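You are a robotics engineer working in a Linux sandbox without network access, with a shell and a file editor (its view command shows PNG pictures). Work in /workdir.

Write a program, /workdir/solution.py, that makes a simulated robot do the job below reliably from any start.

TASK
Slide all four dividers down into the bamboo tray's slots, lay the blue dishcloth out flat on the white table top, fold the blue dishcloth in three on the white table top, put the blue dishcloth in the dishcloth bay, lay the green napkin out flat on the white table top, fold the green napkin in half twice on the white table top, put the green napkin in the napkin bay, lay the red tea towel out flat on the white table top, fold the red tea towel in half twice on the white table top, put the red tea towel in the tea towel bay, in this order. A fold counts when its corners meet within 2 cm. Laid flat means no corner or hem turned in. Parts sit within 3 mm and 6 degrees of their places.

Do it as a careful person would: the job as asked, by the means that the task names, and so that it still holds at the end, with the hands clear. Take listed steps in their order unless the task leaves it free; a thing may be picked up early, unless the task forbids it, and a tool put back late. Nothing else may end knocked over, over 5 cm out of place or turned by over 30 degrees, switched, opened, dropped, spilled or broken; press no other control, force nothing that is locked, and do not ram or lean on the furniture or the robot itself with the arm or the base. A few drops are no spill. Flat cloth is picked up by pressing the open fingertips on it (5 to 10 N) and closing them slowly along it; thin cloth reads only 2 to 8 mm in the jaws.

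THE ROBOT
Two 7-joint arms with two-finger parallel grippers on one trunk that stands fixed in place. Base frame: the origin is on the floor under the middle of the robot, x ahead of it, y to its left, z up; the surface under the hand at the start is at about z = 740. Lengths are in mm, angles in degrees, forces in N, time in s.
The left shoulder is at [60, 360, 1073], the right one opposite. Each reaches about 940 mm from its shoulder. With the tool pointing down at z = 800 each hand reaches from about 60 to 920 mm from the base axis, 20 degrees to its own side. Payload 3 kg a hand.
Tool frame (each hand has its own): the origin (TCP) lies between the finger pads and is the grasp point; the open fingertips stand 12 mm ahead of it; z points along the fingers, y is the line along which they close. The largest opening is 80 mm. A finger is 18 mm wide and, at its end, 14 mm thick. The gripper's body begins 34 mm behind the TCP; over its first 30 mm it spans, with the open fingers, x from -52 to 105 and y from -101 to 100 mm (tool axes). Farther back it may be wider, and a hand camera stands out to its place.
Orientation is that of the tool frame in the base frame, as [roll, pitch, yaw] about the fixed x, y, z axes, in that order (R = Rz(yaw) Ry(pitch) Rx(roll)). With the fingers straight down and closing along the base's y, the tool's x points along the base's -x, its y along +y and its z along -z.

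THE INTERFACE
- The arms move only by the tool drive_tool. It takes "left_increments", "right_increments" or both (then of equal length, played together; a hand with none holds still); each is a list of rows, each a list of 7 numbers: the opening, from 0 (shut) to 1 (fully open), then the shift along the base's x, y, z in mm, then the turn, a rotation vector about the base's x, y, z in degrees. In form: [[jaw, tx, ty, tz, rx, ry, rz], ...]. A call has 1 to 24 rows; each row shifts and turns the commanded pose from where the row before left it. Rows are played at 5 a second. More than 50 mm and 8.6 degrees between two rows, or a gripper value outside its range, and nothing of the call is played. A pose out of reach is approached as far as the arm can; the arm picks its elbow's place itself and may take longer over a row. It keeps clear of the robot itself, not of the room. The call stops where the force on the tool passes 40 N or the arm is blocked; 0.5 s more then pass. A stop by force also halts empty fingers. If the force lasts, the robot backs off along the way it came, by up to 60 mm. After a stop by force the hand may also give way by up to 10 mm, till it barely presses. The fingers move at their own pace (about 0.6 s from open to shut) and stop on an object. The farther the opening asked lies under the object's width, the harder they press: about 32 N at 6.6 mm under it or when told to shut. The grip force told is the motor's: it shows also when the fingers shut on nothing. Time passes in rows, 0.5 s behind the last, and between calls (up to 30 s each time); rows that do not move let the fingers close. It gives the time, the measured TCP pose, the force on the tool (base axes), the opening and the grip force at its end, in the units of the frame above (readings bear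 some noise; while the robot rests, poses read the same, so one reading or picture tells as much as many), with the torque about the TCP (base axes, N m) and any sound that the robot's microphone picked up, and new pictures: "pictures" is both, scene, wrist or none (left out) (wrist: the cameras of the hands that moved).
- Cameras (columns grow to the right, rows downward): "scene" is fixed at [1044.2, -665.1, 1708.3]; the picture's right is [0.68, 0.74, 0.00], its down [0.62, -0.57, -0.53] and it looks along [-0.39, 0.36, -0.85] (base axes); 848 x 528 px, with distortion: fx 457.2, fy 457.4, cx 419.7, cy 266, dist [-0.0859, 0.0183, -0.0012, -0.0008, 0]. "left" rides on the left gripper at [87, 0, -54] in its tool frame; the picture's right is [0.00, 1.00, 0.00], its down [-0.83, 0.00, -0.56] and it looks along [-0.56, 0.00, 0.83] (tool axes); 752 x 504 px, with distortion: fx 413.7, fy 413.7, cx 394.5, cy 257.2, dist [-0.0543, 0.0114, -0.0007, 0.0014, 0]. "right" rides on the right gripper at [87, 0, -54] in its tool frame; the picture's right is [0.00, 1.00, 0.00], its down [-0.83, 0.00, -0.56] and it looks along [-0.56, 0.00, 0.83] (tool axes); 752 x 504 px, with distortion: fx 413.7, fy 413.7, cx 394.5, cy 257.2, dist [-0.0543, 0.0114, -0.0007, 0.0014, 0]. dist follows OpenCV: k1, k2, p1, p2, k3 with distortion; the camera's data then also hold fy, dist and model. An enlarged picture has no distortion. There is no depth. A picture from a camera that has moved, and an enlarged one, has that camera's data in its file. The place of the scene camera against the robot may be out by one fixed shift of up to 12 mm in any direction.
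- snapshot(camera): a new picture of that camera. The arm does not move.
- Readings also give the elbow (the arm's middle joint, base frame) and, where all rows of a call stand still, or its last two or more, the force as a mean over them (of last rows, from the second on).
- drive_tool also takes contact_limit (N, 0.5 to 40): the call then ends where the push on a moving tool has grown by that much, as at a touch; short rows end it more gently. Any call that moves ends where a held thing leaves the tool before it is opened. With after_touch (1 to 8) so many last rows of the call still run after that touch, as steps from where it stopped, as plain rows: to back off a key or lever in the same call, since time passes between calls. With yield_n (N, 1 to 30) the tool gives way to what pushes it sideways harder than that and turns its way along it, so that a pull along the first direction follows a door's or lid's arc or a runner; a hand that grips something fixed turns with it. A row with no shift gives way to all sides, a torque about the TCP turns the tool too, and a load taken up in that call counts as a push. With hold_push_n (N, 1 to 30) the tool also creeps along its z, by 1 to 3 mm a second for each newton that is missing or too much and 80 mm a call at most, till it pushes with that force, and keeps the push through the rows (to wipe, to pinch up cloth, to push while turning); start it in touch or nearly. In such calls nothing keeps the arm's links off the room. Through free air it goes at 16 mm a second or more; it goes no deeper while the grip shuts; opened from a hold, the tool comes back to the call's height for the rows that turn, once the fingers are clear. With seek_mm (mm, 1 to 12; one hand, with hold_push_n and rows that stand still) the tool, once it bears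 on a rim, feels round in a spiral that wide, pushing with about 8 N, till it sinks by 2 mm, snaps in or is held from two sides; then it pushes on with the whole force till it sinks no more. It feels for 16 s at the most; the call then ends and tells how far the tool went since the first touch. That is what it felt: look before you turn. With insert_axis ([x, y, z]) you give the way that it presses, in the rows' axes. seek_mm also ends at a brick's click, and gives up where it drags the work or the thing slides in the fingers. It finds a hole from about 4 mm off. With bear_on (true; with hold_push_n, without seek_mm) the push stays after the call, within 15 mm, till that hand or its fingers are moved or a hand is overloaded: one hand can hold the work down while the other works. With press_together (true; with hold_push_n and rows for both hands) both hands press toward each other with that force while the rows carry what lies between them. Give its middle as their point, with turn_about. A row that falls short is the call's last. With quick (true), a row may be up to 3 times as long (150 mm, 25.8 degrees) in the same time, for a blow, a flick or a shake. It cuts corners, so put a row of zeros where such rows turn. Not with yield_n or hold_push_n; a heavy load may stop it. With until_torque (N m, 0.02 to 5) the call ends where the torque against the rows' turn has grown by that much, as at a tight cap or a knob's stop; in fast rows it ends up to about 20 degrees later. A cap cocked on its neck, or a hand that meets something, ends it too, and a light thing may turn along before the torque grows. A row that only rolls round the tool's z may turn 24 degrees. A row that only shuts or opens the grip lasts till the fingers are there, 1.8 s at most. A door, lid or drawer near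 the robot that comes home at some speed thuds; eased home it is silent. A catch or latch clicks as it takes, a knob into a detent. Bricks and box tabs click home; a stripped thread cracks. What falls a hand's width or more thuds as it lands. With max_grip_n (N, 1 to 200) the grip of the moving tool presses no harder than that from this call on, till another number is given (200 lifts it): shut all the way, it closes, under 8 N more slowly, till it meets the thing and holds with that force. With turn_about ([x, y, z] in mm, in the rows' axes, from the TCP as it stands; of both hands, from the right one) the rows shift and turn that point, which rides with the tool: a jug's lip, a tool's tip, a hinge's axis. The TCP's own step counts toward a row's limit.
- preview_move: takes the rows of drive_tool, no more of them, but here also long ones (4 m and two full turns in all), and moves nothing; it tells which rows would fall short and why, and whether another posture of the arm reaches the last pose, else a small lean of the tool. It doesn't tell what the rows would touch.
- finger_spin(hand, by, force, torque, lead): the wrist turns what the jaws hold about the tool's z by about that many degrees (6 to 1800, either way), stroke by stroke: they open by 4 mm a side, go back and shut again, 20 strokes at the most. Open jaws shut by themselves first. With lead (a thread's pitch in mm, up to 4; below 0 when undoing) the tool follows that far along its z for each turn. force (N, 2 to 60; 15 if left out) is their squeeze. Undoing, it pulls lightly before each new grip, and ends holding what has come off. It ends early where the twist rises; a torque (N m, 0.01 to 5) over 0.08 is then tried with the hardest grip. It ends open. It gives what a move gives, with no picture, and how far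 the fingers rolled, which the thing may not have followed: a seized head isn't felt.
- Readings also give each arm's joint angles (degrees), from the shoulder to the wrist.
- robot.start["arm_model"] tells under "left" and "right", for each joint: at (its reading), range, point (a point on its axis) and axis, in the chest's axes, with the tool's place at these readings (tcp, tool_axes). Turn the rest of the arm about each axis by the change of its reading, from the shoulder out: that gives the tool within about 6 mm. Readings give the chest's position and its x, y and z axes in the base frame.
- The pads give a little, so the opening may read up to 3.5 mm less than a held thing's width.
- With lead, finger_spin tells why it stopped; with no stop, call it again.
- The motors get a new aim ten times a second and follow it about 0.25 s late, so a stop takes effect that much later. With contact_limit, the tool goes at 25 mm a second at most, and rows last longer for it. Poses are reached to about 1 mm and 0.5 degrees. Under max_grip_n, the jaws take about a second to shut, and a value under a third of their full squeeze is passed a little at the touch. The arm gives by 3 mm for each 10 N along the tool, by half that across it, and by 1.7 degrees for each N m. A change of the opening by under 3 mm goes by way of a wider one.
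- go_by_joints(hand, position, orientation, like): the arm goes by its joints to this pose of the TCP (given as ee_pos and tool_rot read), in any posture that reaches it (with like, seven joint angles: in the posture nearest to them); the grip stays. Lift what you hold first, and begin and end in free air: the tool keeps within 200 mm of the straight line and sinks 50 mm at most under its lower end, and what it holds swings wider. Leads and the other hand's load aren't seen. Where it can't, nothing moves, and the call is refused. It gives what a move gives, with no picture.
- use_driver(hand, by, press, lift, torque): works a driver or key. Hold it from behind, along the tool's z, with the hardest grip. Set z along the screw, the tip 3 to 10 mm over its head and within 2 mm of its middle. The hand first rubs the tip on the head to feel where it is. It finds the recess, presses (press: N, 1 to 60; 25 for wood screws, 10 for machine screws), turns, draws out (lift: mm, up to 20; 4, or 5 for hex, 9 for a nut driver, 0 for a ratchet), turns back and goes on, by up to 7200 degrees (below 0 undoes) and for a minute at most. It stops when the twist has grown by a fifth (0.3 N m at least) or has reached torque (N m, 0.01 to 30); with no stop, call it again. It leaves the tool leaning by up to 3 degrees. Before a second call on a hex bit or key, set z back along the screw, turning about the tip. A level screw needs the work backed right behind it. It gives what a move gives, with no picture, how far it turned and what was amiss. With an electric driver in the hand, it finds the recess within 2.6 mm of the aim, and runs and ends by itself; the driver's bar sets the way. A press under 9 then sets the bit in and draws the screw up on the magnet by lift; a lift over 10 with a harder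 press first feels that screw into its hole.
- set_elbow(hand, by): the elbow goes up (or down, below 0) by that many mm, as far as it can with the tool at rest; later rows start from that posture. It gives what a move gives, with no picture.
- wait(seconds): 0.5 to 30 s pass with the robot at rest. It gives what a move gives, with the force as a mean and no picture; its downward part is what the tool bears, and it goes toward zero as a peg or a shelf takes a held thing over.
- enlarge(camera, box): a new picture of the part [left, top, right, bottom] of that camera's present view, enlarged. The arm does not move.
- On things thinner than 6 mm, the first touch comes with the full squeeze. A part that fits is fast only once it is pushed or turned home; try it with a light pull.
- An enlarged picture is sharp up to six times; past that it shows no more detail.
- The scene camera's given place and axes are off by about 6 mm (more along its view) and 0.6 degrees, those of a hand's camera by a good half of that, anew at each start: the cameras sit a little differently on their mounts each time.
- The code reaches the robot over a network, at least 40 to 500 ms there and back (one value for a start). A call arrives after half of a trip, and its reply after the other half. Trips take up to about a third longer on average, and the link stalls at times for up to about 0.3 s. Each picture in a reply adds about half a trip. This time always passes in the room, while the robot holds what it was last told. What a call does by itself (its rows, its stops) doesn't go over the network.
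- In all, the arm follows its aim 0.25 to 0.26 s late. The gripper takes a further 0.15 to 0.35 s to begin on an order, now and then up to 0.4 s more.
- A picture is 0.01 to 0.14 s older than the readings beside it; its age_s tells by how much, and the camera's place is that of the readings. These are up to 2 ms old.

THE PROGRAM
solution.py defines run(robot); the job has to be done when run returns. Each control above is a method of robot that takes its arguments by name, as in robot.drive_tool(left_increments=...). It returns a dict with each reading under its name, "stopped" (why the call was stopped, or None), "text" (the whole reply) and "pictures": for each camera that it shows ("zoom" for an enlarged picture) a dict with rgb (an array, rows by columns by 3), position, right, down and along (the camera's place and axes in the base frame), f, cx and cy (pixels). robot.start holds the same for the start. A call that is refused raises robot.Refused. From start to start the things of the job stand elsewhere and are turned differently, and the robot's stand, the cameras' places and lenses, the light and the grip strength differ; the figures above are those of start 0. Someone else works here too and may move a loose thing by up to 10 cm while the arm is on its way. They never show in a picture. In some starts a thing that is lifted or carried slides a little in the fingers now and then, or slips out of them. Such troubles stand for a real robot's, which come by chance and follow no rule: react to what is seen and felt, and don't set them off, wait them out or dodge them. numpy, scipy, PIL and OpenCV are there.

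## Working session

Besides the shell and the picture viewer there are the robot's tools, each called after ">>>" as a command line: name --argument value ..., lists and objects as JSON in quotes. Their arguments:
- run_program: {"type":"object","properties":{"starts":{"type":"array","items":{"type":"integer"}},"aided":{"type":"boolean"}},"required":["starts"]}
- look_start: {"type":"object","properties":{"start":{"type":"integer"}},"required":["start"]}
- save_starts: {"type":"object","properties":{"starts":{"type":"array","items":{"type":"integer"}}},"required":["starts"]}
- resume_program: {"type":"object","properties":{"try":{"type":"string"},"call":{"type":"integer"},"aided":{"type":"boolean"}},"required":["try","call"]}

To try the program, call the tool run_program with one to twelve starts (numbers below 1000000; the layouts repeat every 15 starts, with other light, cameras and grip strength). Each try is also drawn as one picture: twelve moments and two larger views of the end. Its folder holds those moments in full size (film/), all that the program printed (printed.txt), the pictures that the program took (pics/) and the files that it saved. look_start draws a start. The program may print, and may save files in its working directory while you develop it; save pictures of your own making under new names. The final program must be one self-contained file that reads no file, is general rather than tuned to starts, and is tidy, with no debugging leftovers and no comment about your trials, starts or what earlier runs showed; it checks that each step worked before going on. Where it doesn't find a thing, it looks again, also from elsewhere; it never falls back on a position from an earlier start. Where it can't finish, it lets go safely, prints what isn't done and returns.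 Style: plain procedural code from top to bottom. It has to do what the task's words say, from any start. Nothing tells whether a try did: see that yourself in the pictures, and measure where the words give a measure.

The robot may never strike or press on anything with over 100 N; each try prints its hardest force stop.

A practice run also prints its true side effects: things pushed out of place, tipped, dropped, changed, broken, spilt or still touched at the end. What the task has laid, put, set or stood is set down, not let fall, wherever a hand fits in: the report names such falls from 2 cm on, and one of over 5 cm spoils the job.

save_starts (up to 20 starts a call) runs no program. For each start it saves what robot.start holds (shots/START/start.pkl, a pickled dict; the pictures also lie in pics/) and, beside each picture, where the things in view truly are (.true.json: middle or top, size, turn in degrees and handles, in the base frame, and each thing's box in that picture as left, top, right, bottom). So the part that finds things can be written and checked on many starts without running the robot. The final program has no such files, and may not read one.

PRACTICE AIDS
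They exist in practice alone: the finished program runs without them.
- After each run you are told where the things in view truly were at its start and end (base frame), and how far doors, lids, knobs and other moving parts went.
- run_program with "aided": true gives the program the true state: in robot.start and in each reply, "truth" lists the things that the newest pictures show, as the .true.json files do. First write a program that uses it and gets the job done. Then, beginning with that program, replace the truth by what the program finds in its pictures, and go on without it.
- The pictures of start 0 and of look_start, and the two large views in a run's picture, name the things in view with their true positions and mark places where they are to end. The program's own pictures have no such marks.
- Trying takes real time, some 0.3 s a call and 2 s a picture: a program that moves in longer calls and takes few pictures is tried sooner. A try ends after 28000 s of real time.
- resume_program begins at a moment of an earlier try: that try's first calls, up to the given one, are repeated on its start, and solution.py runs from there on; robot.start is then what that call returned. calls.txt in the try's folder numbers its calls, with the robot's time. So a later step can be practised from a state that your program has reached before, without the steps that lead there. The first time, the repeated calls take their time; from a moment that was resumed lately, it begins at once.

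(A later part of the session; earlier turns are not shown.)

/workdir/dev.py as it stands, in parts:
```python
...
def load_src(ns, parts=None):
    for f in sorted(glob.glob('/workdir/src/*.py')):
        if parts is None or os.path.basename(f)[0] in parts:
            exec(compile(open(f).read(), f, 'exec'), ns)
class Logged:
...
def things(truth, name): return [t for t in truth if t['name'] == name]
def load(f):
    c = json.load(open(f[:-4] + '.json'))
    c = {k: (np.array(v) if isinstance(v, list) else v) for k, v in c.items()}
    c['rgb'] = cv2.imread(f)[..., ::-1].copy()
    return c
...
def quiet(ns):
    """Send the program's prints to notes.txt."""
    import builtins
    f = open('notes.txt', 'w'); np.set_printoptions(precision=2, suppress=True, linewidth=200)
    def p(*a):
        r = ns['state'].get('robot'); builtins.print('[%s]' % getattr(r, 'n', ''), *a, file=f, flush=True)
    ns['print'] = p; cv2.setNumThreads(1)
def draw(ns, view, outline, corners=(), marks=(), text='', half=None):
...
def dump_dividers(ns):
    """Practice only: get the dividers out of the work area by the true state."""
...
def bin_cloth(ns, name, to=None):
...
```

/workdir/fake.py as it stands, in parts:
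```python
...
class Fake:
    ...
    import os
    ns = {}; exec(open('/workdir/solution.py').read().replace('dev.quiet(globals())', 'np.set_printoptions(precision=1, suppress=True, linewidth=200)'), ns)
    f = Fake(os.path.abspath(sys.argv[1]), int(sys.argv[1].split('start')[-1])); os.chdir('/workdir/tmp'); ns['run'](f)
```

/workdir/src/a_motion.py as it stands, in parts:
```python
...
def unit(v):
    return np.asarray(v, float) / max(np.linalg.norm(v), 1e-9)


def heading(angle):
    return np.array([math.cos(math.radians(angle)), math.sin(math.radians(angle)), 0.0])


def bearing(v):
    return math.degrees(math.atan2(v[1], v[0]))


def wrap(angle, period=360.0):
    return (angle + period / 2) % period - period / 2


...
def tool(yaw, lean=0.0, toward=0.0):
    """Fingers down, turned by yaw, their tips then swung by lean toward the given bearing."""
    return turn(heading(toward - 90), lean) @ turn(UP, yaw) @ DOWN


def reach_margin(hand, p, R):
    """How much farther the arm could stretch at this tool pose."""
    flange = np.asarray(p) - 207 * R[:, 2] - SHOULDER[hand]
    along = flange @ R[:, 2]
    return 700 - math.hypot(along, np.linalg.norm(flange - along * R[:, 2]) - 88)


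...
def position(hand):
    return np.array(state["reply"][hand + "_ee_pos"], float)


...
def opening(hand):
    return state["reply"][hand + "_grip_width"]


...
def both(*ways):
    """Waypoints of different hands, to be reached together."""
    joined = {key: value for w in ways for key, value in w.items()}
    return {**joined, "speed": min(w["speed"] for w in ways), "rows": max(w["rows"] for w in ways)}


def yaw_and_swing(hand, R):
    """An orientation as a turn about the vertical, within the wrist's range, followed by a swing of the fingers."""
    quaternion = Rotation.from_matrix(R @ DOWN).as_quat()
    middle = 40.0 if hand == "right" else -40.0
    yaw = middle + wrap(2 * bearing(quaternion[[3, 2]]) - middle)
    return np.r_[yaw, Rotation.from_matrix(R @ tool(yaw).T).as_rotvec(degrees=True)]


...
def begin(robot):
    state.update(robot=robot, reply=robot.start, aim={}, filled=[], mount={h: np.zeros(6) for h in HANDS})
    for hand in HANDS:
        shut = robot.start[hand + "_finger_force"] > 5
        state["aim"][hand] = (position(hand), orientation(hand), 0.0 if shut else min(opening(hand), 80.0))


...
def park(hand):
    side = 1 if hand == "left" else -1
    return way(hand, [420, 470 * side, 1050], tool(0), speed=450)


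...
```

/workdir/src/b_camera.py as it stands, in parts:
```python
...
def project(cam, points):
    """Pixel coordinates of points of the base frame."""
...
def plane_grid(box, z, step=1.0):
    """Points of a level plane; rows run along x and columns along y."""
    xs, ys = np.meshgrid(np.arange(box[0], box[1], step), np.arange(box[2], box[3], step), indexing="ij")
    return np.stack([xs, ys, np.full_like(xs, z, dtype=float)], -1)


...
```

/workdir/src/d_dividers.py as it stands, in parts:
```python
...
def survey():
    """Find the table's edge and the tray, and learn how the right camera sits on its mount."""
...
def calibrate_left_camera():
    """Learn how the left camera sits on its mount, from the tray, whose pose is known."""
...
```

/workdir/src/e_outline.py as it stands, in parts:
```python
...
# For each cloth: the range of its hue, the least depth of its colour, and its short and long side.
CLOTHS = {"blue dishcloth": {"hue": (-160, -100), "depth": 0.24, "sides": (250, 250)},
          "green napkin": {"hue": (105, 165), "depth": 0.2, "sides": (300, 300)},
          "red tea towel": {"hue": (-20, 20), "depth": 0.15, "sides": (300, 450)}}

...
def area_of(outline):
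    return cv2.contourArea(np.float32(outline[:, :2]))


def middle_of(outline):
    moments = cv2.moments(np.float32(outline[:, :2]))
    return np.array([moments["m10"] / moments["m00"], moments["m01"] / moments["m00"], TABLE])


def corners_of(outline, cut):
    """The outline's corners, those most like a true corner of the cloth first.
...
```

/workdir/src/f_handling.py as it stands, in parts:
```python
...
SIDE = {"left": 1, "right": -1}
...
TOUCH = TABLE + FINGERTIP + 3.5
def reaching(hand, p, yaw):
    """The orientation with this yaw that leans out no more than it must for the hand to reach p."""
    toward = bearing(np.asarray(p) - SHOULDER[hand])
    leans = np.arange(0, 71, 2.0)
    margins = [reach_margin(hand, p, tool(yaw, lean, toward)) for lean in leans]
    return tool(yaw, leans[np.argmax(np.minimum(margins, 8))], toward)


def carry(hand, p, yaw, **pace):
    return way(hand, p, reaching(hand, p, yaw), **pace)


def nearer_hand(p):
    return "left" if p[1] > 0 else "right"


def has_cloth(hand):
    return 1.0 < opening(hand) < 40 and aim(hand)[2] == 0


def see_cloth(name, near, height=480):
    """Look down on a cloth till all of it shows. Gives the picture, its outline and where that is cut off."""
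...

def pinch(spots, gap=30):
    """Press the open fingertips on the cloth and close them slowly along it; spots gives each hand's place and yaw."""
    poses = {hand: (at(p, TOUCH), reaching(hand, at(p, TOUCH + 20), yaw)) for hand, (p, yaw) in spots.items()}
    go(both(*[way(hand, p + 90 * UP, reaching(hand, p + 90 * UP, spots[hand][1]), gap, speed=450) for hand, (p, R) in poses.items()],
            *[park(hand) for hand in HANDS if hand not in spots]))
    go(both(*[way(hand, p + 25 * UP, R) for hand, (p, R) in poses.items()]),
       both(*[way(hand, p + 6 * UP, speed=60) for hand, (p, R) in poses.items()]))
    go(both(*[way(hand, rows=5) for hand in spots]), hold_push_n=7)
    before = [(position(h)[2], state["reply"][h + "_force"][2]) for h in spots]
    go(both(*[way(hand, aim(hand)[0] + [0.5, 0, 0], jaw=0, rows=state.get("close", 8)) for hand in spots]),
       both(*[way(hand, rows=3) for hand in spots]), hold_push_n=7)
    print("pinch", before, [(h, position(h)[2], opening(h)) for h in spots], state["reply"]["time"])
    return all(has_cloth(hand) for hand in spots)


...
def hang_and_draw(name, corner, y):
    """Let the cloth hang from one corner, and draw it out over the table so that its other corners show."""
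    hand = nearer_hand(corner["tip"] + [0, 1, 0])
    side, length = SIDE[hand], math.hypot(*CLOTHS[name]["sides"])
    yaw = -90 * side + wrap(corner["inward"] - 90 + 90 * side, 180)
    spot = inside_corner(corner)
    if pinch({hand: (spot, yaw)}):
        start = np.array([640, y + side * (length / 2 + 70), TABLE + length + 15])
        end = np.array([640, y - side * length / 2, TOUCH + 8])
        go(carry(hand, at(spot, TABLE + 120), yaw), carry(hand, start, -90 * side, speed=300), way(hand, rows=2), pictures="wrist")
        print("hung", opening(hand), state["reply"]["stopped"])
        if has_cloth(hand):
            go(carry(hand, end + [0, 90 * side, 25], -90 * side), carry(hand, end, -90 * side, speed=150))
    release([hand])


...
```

View /workdir/tmp/m.png

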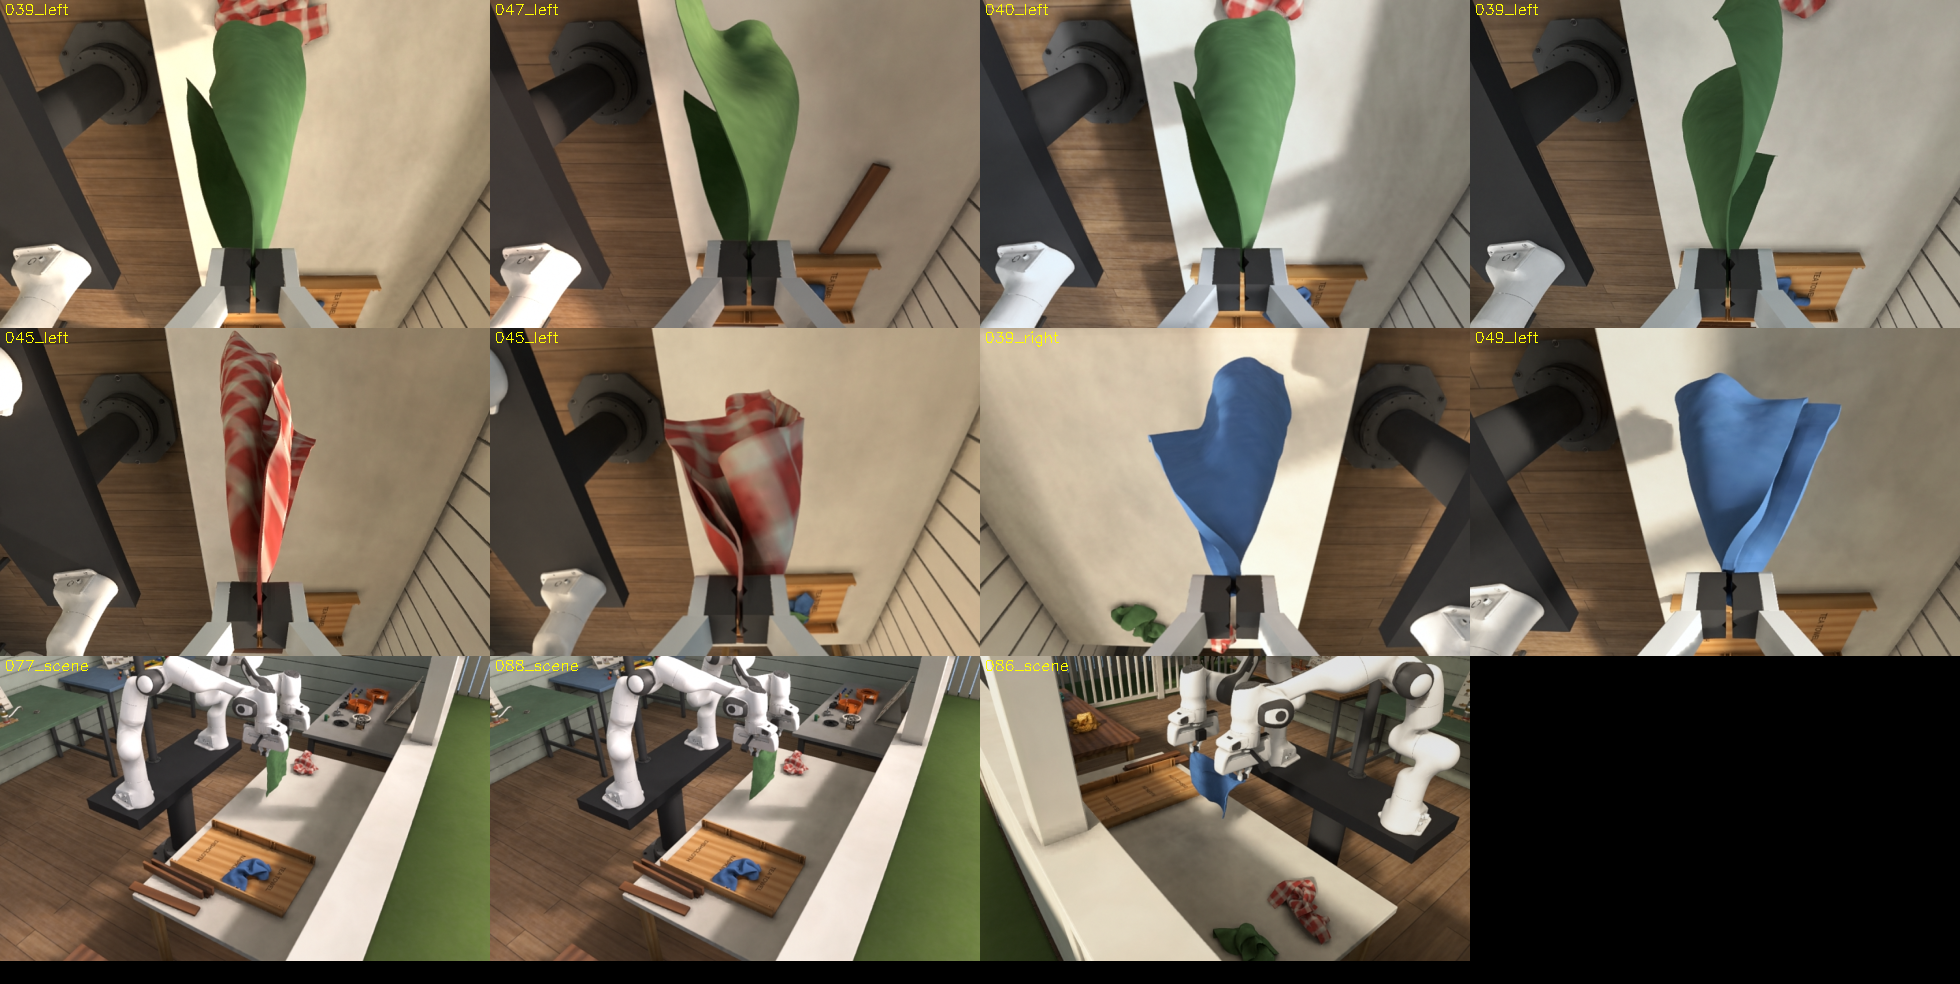

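```bash
cd /workdir && python3 - <<'EOF'
s = open('src/e_outline.py').read()
s = s.replace('"sides": (300, 300)', '"sides": (250, 250)').replace('(300, 450)', '(260, 370)')
s += '''

def covers(outline, points):
    """Whether each point lies within the outline."""
    origin = outline[:, :2].min(0) - 2
    mask = np.zeros(np.int32(np.ptp(outline[:, :2], axis=0) + 5), np.uint8)
    cv2.fillPoly(mask, [np.int32(outline[:, 1::-1] - origin[::-1] + 0.5)], 1)
    cells = np.clip(np.int32(np.asarray(points)[..., :2] - origin + 0.5), 0, np.array(mask.shape) - 1)
    return mask[cells[..., 0], cells[..., 1]] > 0


def quadrangle_of(outline):
    """The corners (near right, far right, far left, near left) in which the outline's four sides would meet."""
    box = np.array([at(p, outline[0, 2]) for p in cv2.boxPoints(cv2.minAreaRect(np.float32(outline[:, :2])))])
    box = box[np.argsort([bearing(p - box.mean(0)) for p in box])]
    box = np.roll(box, -np.argmin(box[:, 0] + box[:, 1]), 0)
    for _ in range(2):
        sides = np.roll(box, -1, 0) - box
        lengths = np.linalg.norm(sides, axis=1)
        along = ((outline[:, None] - box) * sides).sum(2) / lengths ** 2
        nearest = np.abs(np.cross(outline[:, None] - box, sides)[..., 2] / lengths).argmin(1)
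        lines = []
        for k in range(4):
            points = outline[(nearest == k) & (np.abs(along[:, k] - 0.5) < 0.44), :2]
            if len(points) < 10:
                return box
            line = cv2.fitLine(np.float32(points), cv2.DIST_HUBER, 1.5, 0.01, 0.01).ravel()
            lines.append((at(line[2:], outline[0, 2]), at(line[:2], 0)))
        crossings = [(a, u, b, v, np.cross(u, v)[2]) for (a, u), (b, v) in zip(lines[-1:] + lines[:-1], lines)]
        if min(abs(c[4]) for c in crossings) < 0.5:
            return box
        box = np.array([a + u * np.cross(b - a, v)[2] / sine for a, u, b, v, sine in crossings])
    return box


def side_lengths(corners):
    """The lengths of the right, far, left and near side."""
    return np.linalg.norm(np.roll(corners, -1, 0) - corners, axis=1)


def departure(outline, corners):
    """How far the outline strays from the quadrangle, and the quadrangle's corners from the outline."""
    polygon = np.float32(corners[:, :2])
    astray = max(abs(cv2.pointPolygonTest(polygon, tuple(map(float, p[:2])), True)) for p in outline[::3])
    return astray, max(np.linalg.norm(outline - c, axis=1).min() for c in corners)
'''
open('src/e_outline.py', 'w').write(s)

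s = open('src/f_handling.py').read()
s = s[:s.index('def pinch(')] + '''def pinch(spots, gap=None):
    """Press the open fingertips on the cloth and close them slowly along it; spots gives each hand's place and yaw."""
    gap = gap or state["gap"]
    poses = {hand: (at(p, TOUCH), reaching(hand, at(p, TOUCH + 20), yaw)) for hand, (p, yaw) in spots.items()}
    go(both(*[carry(hand, p + 90 * UP, spots[hand][1], jaw=gap, speed=450) for hand, (p, R) in poses.items()],
            *[park(hand) for hand in HANDS if hand not in spots]))
    go(both(*[way(hand, p + 28 * UP, R) for hand, (p, R) in poses.items()]),
       both(*[way(hand, p + 5 * UP, speed=60) for hand, (p, R) in poses.items()]))
    go(both(*[way(hand, rows=5) for hand in spots]), hold_push_n=7)
    before = [(position(h)[2], state["reply"][h + "_force"][2]) for h in spots]
    t0 = state["reply"]["time"]
    if state["plain"]:
        for h in spots:
            state["aim"][h] = (position(h), *aim(h)[1:])
        go(both(*[way(hand, aim(hand)[0] + 1.6 * heading(spots[hand][1]), jaw=0, rows=int(gap / 3.5)) for hand in spots]),
           both(*[way(hand, rows=3) for hand in spots]))
    else:
        go(both(*[way(hand, jaw=0, rows=3) for hand in spots]), hold_push_n=7)
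    print("pinch", np.array(before).ravel(), np.array([(position(h)[2], state["reply"][h + "_force"][2], opening(h)) for h in spots]).ravel(), round(state["reply"]["time"] - t0, 1))
    return all(has_cloth(hand) for hand in spots)


def release(hands, gap=None):
    gap = gap or state["gap"] + 4
    go(both(*[way(hand, jaw=gap) for hand in hands]), both(*[way(hand, rows=1) for hand in hands]),
       both(*[carry(hand, aim(hand)[0] + 70 * UP, yaw_and_swing(hand, aim(hand)[1])[0], speed=200) for hand in hands]))


def spot_near(outline, tip, yaw):
    """The place nearest to a tip at which both open fingertips stand on the cloth."""
    grid = plane_grid((tip[0] - 70, tip[0] + 70, tip[1] - 70, tip[1] + 70), tip[2], 2.0).reshape(-1, 3)
    pads = [side * (state["gap"] / 2 + 7) * heading(yaw + 90) + across * heading(yaw) for side in (-1, 1) for across in (-5, 5)]
    fits = covers(outline, grid[:, None] + np.array(pads)).all(1) & (grid[:, 0] > state["edge"] + 22)
    return grid[np.argmin(np.linalg.norm(grid - tip, axis=1) + 1000 * ~fits)]


def hang_and_draw(name, outline, corner, y):
    """Let the cloth hang from one corner, and draw it out over the table so that its other corners show."""
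    hand = nearer_hand(corner["tip"])
    side, length = SIDE[hand], math.hypot(*CLOTHS[name]["sides"]) - 30
    yaw = -90 * side + wrap(corner["inward"] - 90 + 90 * side, 180)
    spot = spot_near(outline, corner["tip"], yaw)
    if pinch({hand: (spot, yaw)}):
        start = np.array([640, y + side * (length / 2 + 90), TABLE + length + 35])
        end = np.array([640, y - side * length / 2, TOUCH + 8])
        go(carry(hand, at(spot, TABLE + 200), yaw), carry(hand, start, -90 * side, speed=200), way(hand, rows=4))
        print("hung", opening(hand), state["reply"]["stopped"])
        if has_cloth(hand):
            go(carry(hand, end + [0, 60 * side, 25], -90 * side), carry(hand, end, -90 * side, speed=150))
    release([hand])


def two_spots(outline, pair):
    """Places and yaws for both hands near two corners, turned so that the hands stay clear of each other."""
    axis = pair["left"]["tip"] - pair["right"]["tip"]
    choices = {hand: [(spot_near(outline, c["tip"], bearing(axis) + turned), turned) for turned in (0, -35, 35, -70, 70)]
               for hand, c in pair.items()}

    def cost(choice):
        bulk = sum(50 * math.cos(math.radians(t)) + 100 * math.sin(math.radians(abs(t))) for _, t in choice)
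        squeeze = max(bulk + 55 - np.linalg.norm(choice[0][0] - choice[1][0]), 0)
        return 10 * squeeze + sum(np.linalg.norm(p - pair[hand]["tip"]) + abs(t) / 8 for hand, (p, t) in zip(HANDS, choice))

    best = min(((a, b) for a in choices["left"] for b in choices["right"]), key=cost)
    return {hand: (p, bearing(axis) - 90 - 90 * SIDE[hand] + t) for hand, (p, t) in zip(HANDS, best)}, [t for _, t in best]


def stretch_and_lay(name, outline, pair, y):
    """Lift the cloth by two corners, pull the hem between them straight, and lay the cloth down toward the robot."""
    spots, turns = two_spots(outline, pair)
    short, long = CLOTHS[name]["sides"]
    print("turns", turns, [np.linalg.norm(spots[h][0] - pair[h]["tip"]).round() for h in HANDS])

    def hold(x, z, span, **pace):
        return both(*[carry(hand, [x, y + SIDE[hand] * span / 2, z], -90 * SIDE[hand] + t, **pace) for hand, t in zip(HANDS, turns)])

    if not pinch(spots):
        return release(HANDS)
    span = np.linalg.norm(position("left") - position("right")) - 5
    top = TABLE + long + 30
    go(both(*[carry(hand, at(spot, TABLE + 120), yaw) for hand, (spot, yaw) in spots.items()]),
       hold(760, top, span), hold(760, top, span, rows=2))
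    if all(map(has_cloth, HANDS)):
        go(hold(760, top, math.hypot(short, long), speed=25), contact_limit=3)
        print("stretched", span, position("left")[1] - position("right")[1], [(opening(h), state["reply"][h + "_force"][1]) for h in HANDS], (state["reply"]["stopped"] or "")[:60])
        span = position("left")[1] - position("right")[1] - 5
    if all(map(has_cloth, HANDS)):
        near, top = state["edge"] + 55, TABLE + (short if span > short + 20 else long) + 15
        go(hold(760, top + 15, span, rows=1), hold(900, top, span, speed=150), hold(900, top, span, rows=3),
           hold(near + 70, TOUCH + 30, span), hold(near, TOUCH + state["drop"], span, speed=150))
        print("laid", [opening(h) for h in HANDS], state["reply"]["stopped"])
    else:
        go(both(*[carry(hand, at(aim(hand)[0] - [200, 0, 0], TOUCH + 30), -90 * SIDE[hand]) for hand in HANDS]))
    release(HANDS)


def fold_over(hems, layers, gap=None):
    """Carry hems over in an arc; hems gives for each hand a point of the hem and where it is to go."""
    gap = gap or state["gap"]
    inset, spots, ends = gap / 2 + 8, {}, {}
    for hand, (start, goal) in hems.items():
        u = unit(goal - start)
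        yaw = -90 * SIDE[hand] + wrap(bearing(u) - 90 + 90 * SIDE[hand] + 20 * SIDE[hand], 180) - 20 * SIDE[hand]
        spots[hand], ends[hand] = (start + inset * u, yaw), goal - (inset + gap) * u
    if pinch(spots, gap):
        path = []
        for angle in np.radians(np.arange(15, 181, 15)):
            share = (1 - math.cos(angle)) / 2
            path.append(both(*[carry(hand, at(p + share * (ends[hand] - p), TOUCH + share * (3 * layers + state["drop"])
                                              + 0.42 * np.linalg.norm(ends[hand] - p) * math.sin(angle)), yaw, speed=150)
                               for hand, (p, yaw) in spots.items()]))
        go(*path, pictures="both")
        print("folded", [opening(h) for h in hems], state["reply"]["stopped"])
    release(list(hems), gap + 4)
'''
open('src/f_handling.py', 'w').write(s)
EOF
cat > solution.py <<'EOF'
import sys, time, os, traceback
sys.path.insert(0, '/workdir')
import dev
dev.load_src(globals()); dev.quiet(globals())
def probe(robot):
    for axis, lean, tl, tr in ((90, 0, 0, 0), (90, 15, 0, 0), (90, 0, 90, 0), (90, 0, 45, -45), (90, 0, 90, 90), (10, 0, 0, 0), (170, 0, 0, 0), (45, 0, 0, 0)):
        u = heading(axis); c = np.array([640., 0, 900])
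        Rs = {h: tool(axis - 90 - 90 * SIDE[h] + t, lean, axis + 90 + 90 * SIDE[h]) for h, t in zip(HANDS, (tl, tr))}
        go(both(*[way(h, c + SIDE[h] * 150 * u, Rs[h], 24, speed=400) for h in HANDS]))
        r = robot.preview_move(**{h + '_increments': [[0.3, *map(float, -SIDE[h] * 5 * u), 0, 0, 0]] * 22 for h in HANDS})
        print('probe', axis, lean, tl, tr, np.linalg.norm(position('left') - position('right')).round(), r['text'][:260])
def show(name, near, tag):
    view, outline, cut = see_cloth(name, near, 400)
    q = quadrangle_of(outline); state['n'] += 1
    print(tag, state['reply']['time'], 'area', round(area_of(outline)), side_lengths(q), np.array(departure(outline, q)), q[:, :2].ravel())
    cv2.imwrite('r%d.png' % state['n'], dev.draw(globals(), view, outline, [], q, '%d %s' % (state['k'], tag)))
    return outline, q
def run(robot):
    robot = dev.Logged(robot); begin(robot)
    k = state['k'] = int(os.getcwd().split('start')[-1])
    name = list(CLOTHS)[k % 3]; v = k // 3 % 4
    state.update(gap=(20, 28)[v % 2], plain=v // 2, drop=(2, 8, 8, 2)[v], n=0)
    survey(); dev.dump_dividers(globals()); calibrate_left_camera()
    if k == 57: probe(robot)
    c = state['tray'][1] + 355
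    if k % 3 == 0: dev.bin_cloth(globals(), 'green napkin', np.array([900, c + 540, 0]))
    if k % 3 >= 1: dev.bin_cloth(globals(), 'blue dishcloth')
    if k % 3 == 2: dev.bin_cloth(globals(), 'green napkin')
    near = at(dev.things(robot.start['truth'], name)[0]['centre'], TABLE)
    y = 40 if k % 3 == 2 else -20
    short, long = CLOTHS[name]['sides']
    print(name, 'gap', state['gap'], 'plain', state['plain'], 'drop', state['drop'], state['reply']['time'])
    tried = []
    for n in range(7):
        view, outline, cut = see_cloth(name, near)
        if outline is None: return
        corners = [q for q in corners_of(outline, cut) if q['tip'][0] > state['edge'] - 5]
        for q in corners: q['rating'] = (q['rating'] + 0.05) * 0.4 ** sum(np.linalg.norm(q['tip'] - t) < 15 for t in tried)
        q4 = quadrangle_of(outline); near = middle_of(outline); L = side_lengths(q4); dep = departure(outline, q4)
        print('round', n, state['reply']['time'], 'area', round(area_of(outline)), L, np.array(dep))
        flat = np.abs(L - [short, long, short, long]).max() < 22 and max(dep) < 11 and abs(bearing(q4[1] - q4[0])) < 20
        def ok(h, q): return reach_margin(h, q['tip'] + 30 * UP, DOWN) > -35
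        def fit(a, b):
            d = np.linalg.norm(a['tip'] - b['tip'])
            return (d > 170) * (d < long + 25) * (0.3 + min(d / long, 1) ** 3) * (1 - 0.5 * abs(a['tip'][0] - b['tip'][0]) / max(d, 1))
        pairs = [(a['rating'] * b['rating'] * fit(a, b), a, b) for a in corners for b in corners if a['tip'][1] < b['tip'][1] and ok('right', a) and ok('left', b)]
        pair = max(pairs, key=lambda p: p[0]) if pairs else None
        two = n >= 1 and pair and pair[0] > 0.03
        one = max(corners, key=lambda q: q['rating'] * (1 if ok(nearer_hand(q['tip']), q) else 0.2) * (1 if q['tip'][0] > state['edge'] + 10 else 0.1))
        chosen = pair[1:] if two else [one]; tried = [q['tip'] for q in chosen]
        state['n'] += 1
        cv2.imwrite('r%d.png' % state['n'], dev.draw(globals(), view, outline, corners, [] if flat else tried, '%d r%d' % (k, n)))
        if flat: break
        if n == 6 or state['reply']['time'] > 250: return
        if two: stretch_and_lay(name, outline, {'right': pair[1], 'left': pair[2]}, y)
        else: hang_and_draw(name, outline, one, y)
        near = np.array([640, y, TABLE])
    def across(q, a, b, share):
        hems = {}
        for h, i, j in (('right', a[0], b[0]), ('left', a[1], b[1])):
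            off = SIDE[h] * 11 * unit(q[0] - q[3])
            hems[h] = (q[i] + off, q[i] + share * (q[j] - q[i]) + off)
        return hems
    fold_over(across(q4, (0, 3), (1, 2), 2 / 3 - 0.02 if k % 3 == 0 else 1), 1)
    outline, q = show(name, near, 'fold1')
    if k % 3 == 0: fold_over(across(q, (1, 2), (0, 3), 1), 2)
    else: fold_over({'right': ((q[2] + q[3]) / 2, (q[0] + q[1]) / 2)} if v % 2 else {'right': ((q[0] + q[1]) / 2, (q[2] + q[3]) / 2)}, 3, state['gap'] + 8)
    outline, q = show(name, middle_of(outline), 'fold2')
    gap = 40
    end = (q[2] + q[3]) / 2 if (k % 3 == 0 or v % 2) else (q[0] + q[1]) / 2
    u = unit(middle_of(outline) - end); L = side_lengths(q)[1]; yaw = bearing(u) - 90
    yaw = wrap(yaw - 70, 180) + 70
    spot = end + (gap / 2 + 8) * u if v < 2 else middle_of(outline)
    if pinch({'right': (spot, yaw + (90 if v >= 2 and k % 3 == 0 else 0))}, gap):
        top = at(spot, TABLE + L + 30)
        go(way('right', top, speed=120), way('right', rows=3), pictures='both')
        print('carried', opening('right'))
        robot.enlarge(camera='scene', box=[int(a) for a in np.r_[project(state['reply']['pictures']['scene'], top - 80 * UP) - [90, 70], project(state['reply']['pictures']['scene'], top - 80 * UP) + [90, 70]]])
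        if v < 2: go(way('right', top + L * u, speed=120), way('right', at(spot, TOUCH + 12), speed=120))
        else: go(way('right', at(spot, TOUCH + 8), speed=120))
    release(['right'], gap + 4)
    show(name, middle_of(outline), 'moved')
EOF
cat > fake2.py <<'EOF'
import sys, os, fake, numpy as np, json, pickle
src = open('/workdir/solution.py').read().replace('dev.quiet(globals())', 'np.set_printoptions(precision=1, suppress=True, linewidth=200)')
for a in sys.argv[3:]: src = src.replace(*a.split('=>'))
ns = {}; exec(src, ns)
k = int(sys.argv[1].split('start')[-1])
f = fake.Fake(os.path.abspath(sys.argv[1]), k, lambda s, h: 3.0)
f.start['truth'] = json.load(open(f'/workdir/shots/{k % 15}/pics/000_scene.true.json'))['things']
d = f.drive_tool
def drive(**kw):
    r = d(**kw); r['pictures']['scene'] = f.start['pictures']['scene']; return r
f.drive_tool = drive; f.enlarge = lambda **kw: {}; f.preview_move = lambda **kw: {'text': ''}
os.makedirs(f'/workdir/tmp/start{sys.argv[2]}', exist_ok=True); os.chdir(f'/workdir/tmp/start{sys.argv[2]}'); ns['run'](f)
EOF
python3 fake2.py runs/010_start52 58 "if flat: break=>if n == 3: break" | cut -c1-200 | tail -22;python3 fake2.py runs/010_start54 57 "if flat: break=>if n == 2: break" | cut -c1-200 | tail -12
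```

```text
pinch [760.5  -0.4] [760.5  -0.4   3. ] 0.0
hung 3.0 None
round 1 0.0 area 32154 [235.8 243.7 235.8 243.7] [ 98.4 139.3]
turns [0, 35] [np.float64(22.0), np.float64(28.0)]
pinch [760.5  -0.4 760.5  -0.2] [760.5  -0.4   3.  760.5  -0.2   3. ] 0.0
stretched 202.02784836828116 353.6 [(3.0, 0.3), (3.0, -0.8)] 
laid [3.0, 3.0] None
round 2 0.0 area 32154 [235.8 243.7 235.8 243.7] [ 98.4 139.3]
turns [0, 0] [np.float64(23.0), np.float64(23.0)]
pinch [760.5  -0.4 760.5  -0.2] [760.5  -0.4   3.  760.5  -0.2   3. ] 0.0
stretched 197.297429543729 353.4 [(3.0, 0.3), (3.0, -0.8)] 
laid [3.0, 3.0] None
round 3 0.0 area 32154 [235.8 243.7 235.8 243.7] [ 98.4 139.3]
pinch [760.5  -0.2 760.5  -0.4] [760.5  -0.2   3.  760.5  -0.4   3. ] 0.0
folded [3.0, 3.0] None
fold1 0.0 area 61334 [257.7 249.7 232.4 253.4] [4.3 5.2] [ 477.2 -147.   734.4 -131.5  718.   117.6  485.8  106.3]
pinch [760.5  -0.2] [760.5  -0.2   3. ] 0.0
folded [3.0] None
fold2 0.0 area 61334 [257.7 249.7 232.4 253.4] [4.3 5.2] [ 477.2 -147.   734.4 -131.5  718.   117.6  485.8  106.3]
pinch [760.5  -0.2] [760.5  -0.2   3. ] 0.0
carried 3.0
moved 0.0 area 61334 [257.7 249.7 232.4 253.4] [4.3 5.2] [ 477.2 -147.   734.4 -131.5  718.   117.6  485.8  106.3]
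calibrated [ 751.4 -453.8  740.     0.     0.     0. ] 412 [ 1.3  0.9 -5.8 -0.2 -0.3 -0.2] [np.float32(0.24796937), np.float32(0.006520673)] 460.0
left 172 [ 6.1 -5.8 -2.9 -0.6 -0.2 -0.2]Traceback (most recent call last):
  File "/workdir/fake2.py", line 12, in <module>
    os.makedirs(f'/workdir/tmp/start{sys.argv[2]}', exist_ok=True); os.chdir(f'/workdir/tmp/start{sys.argv[2]}'); ns['run'](f)
                                                                                                                  ~~~~~~~~~^^^
  File "<string>", line 24, in run
  File "<string>", line 10, in probe
  File "/workdir/dev.py", line 21, in call
    line += ' | %s %s %s f %s w %s' % (h[0], r[h + '_ee_pos'], r[h + '_tool_rot'], r.get(h + '_mean force', r[h + '_force']), r[h + '_grip_width'])
                                             ~^^^^^^^^^^^^^^^
KeyError: 'left_ee_pos'
```

```bash
cd /workdir && sed -i 's/r = robot.preview_move/r = robot.r.preview_move/' solution.py && python3 fake2.py runs/010_start54 57 "if flat: break=>if n == 2: break" | cut -c1-200 | tail -8
```

```text
folded [3.0, 3.0] None
fold1 0.0 area 45312 [166.  155.1 338.2 338.5] [28.  84.1] [ 525.1 -118.5  646.8 -231.3  747.9 -113.7  630.1  203.3]
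pinch [760.5   0.4 760.5   0.4] [760.5   0.4   3.  760.5   0.4   3. ] 0.0
folded [3.0, 3.0] None
fold2 0.0 area 45312 [166.  155.1 338.2 338.5] [28.  84.1] [ 525.1 -118.5  646.8 -231.3  747.9 -113.7  630.1  203.3]
pinch [760.5   0.4] [760.5   0.4   3. ] 0.0
carried 3.0
moved 0.0 area 45312 [166.  155.1 338.2 338.5] [28.  84.1] [ 525.1 -118.5  646.8 -231.3  747.9 -113.7  630.1  203.3]
```

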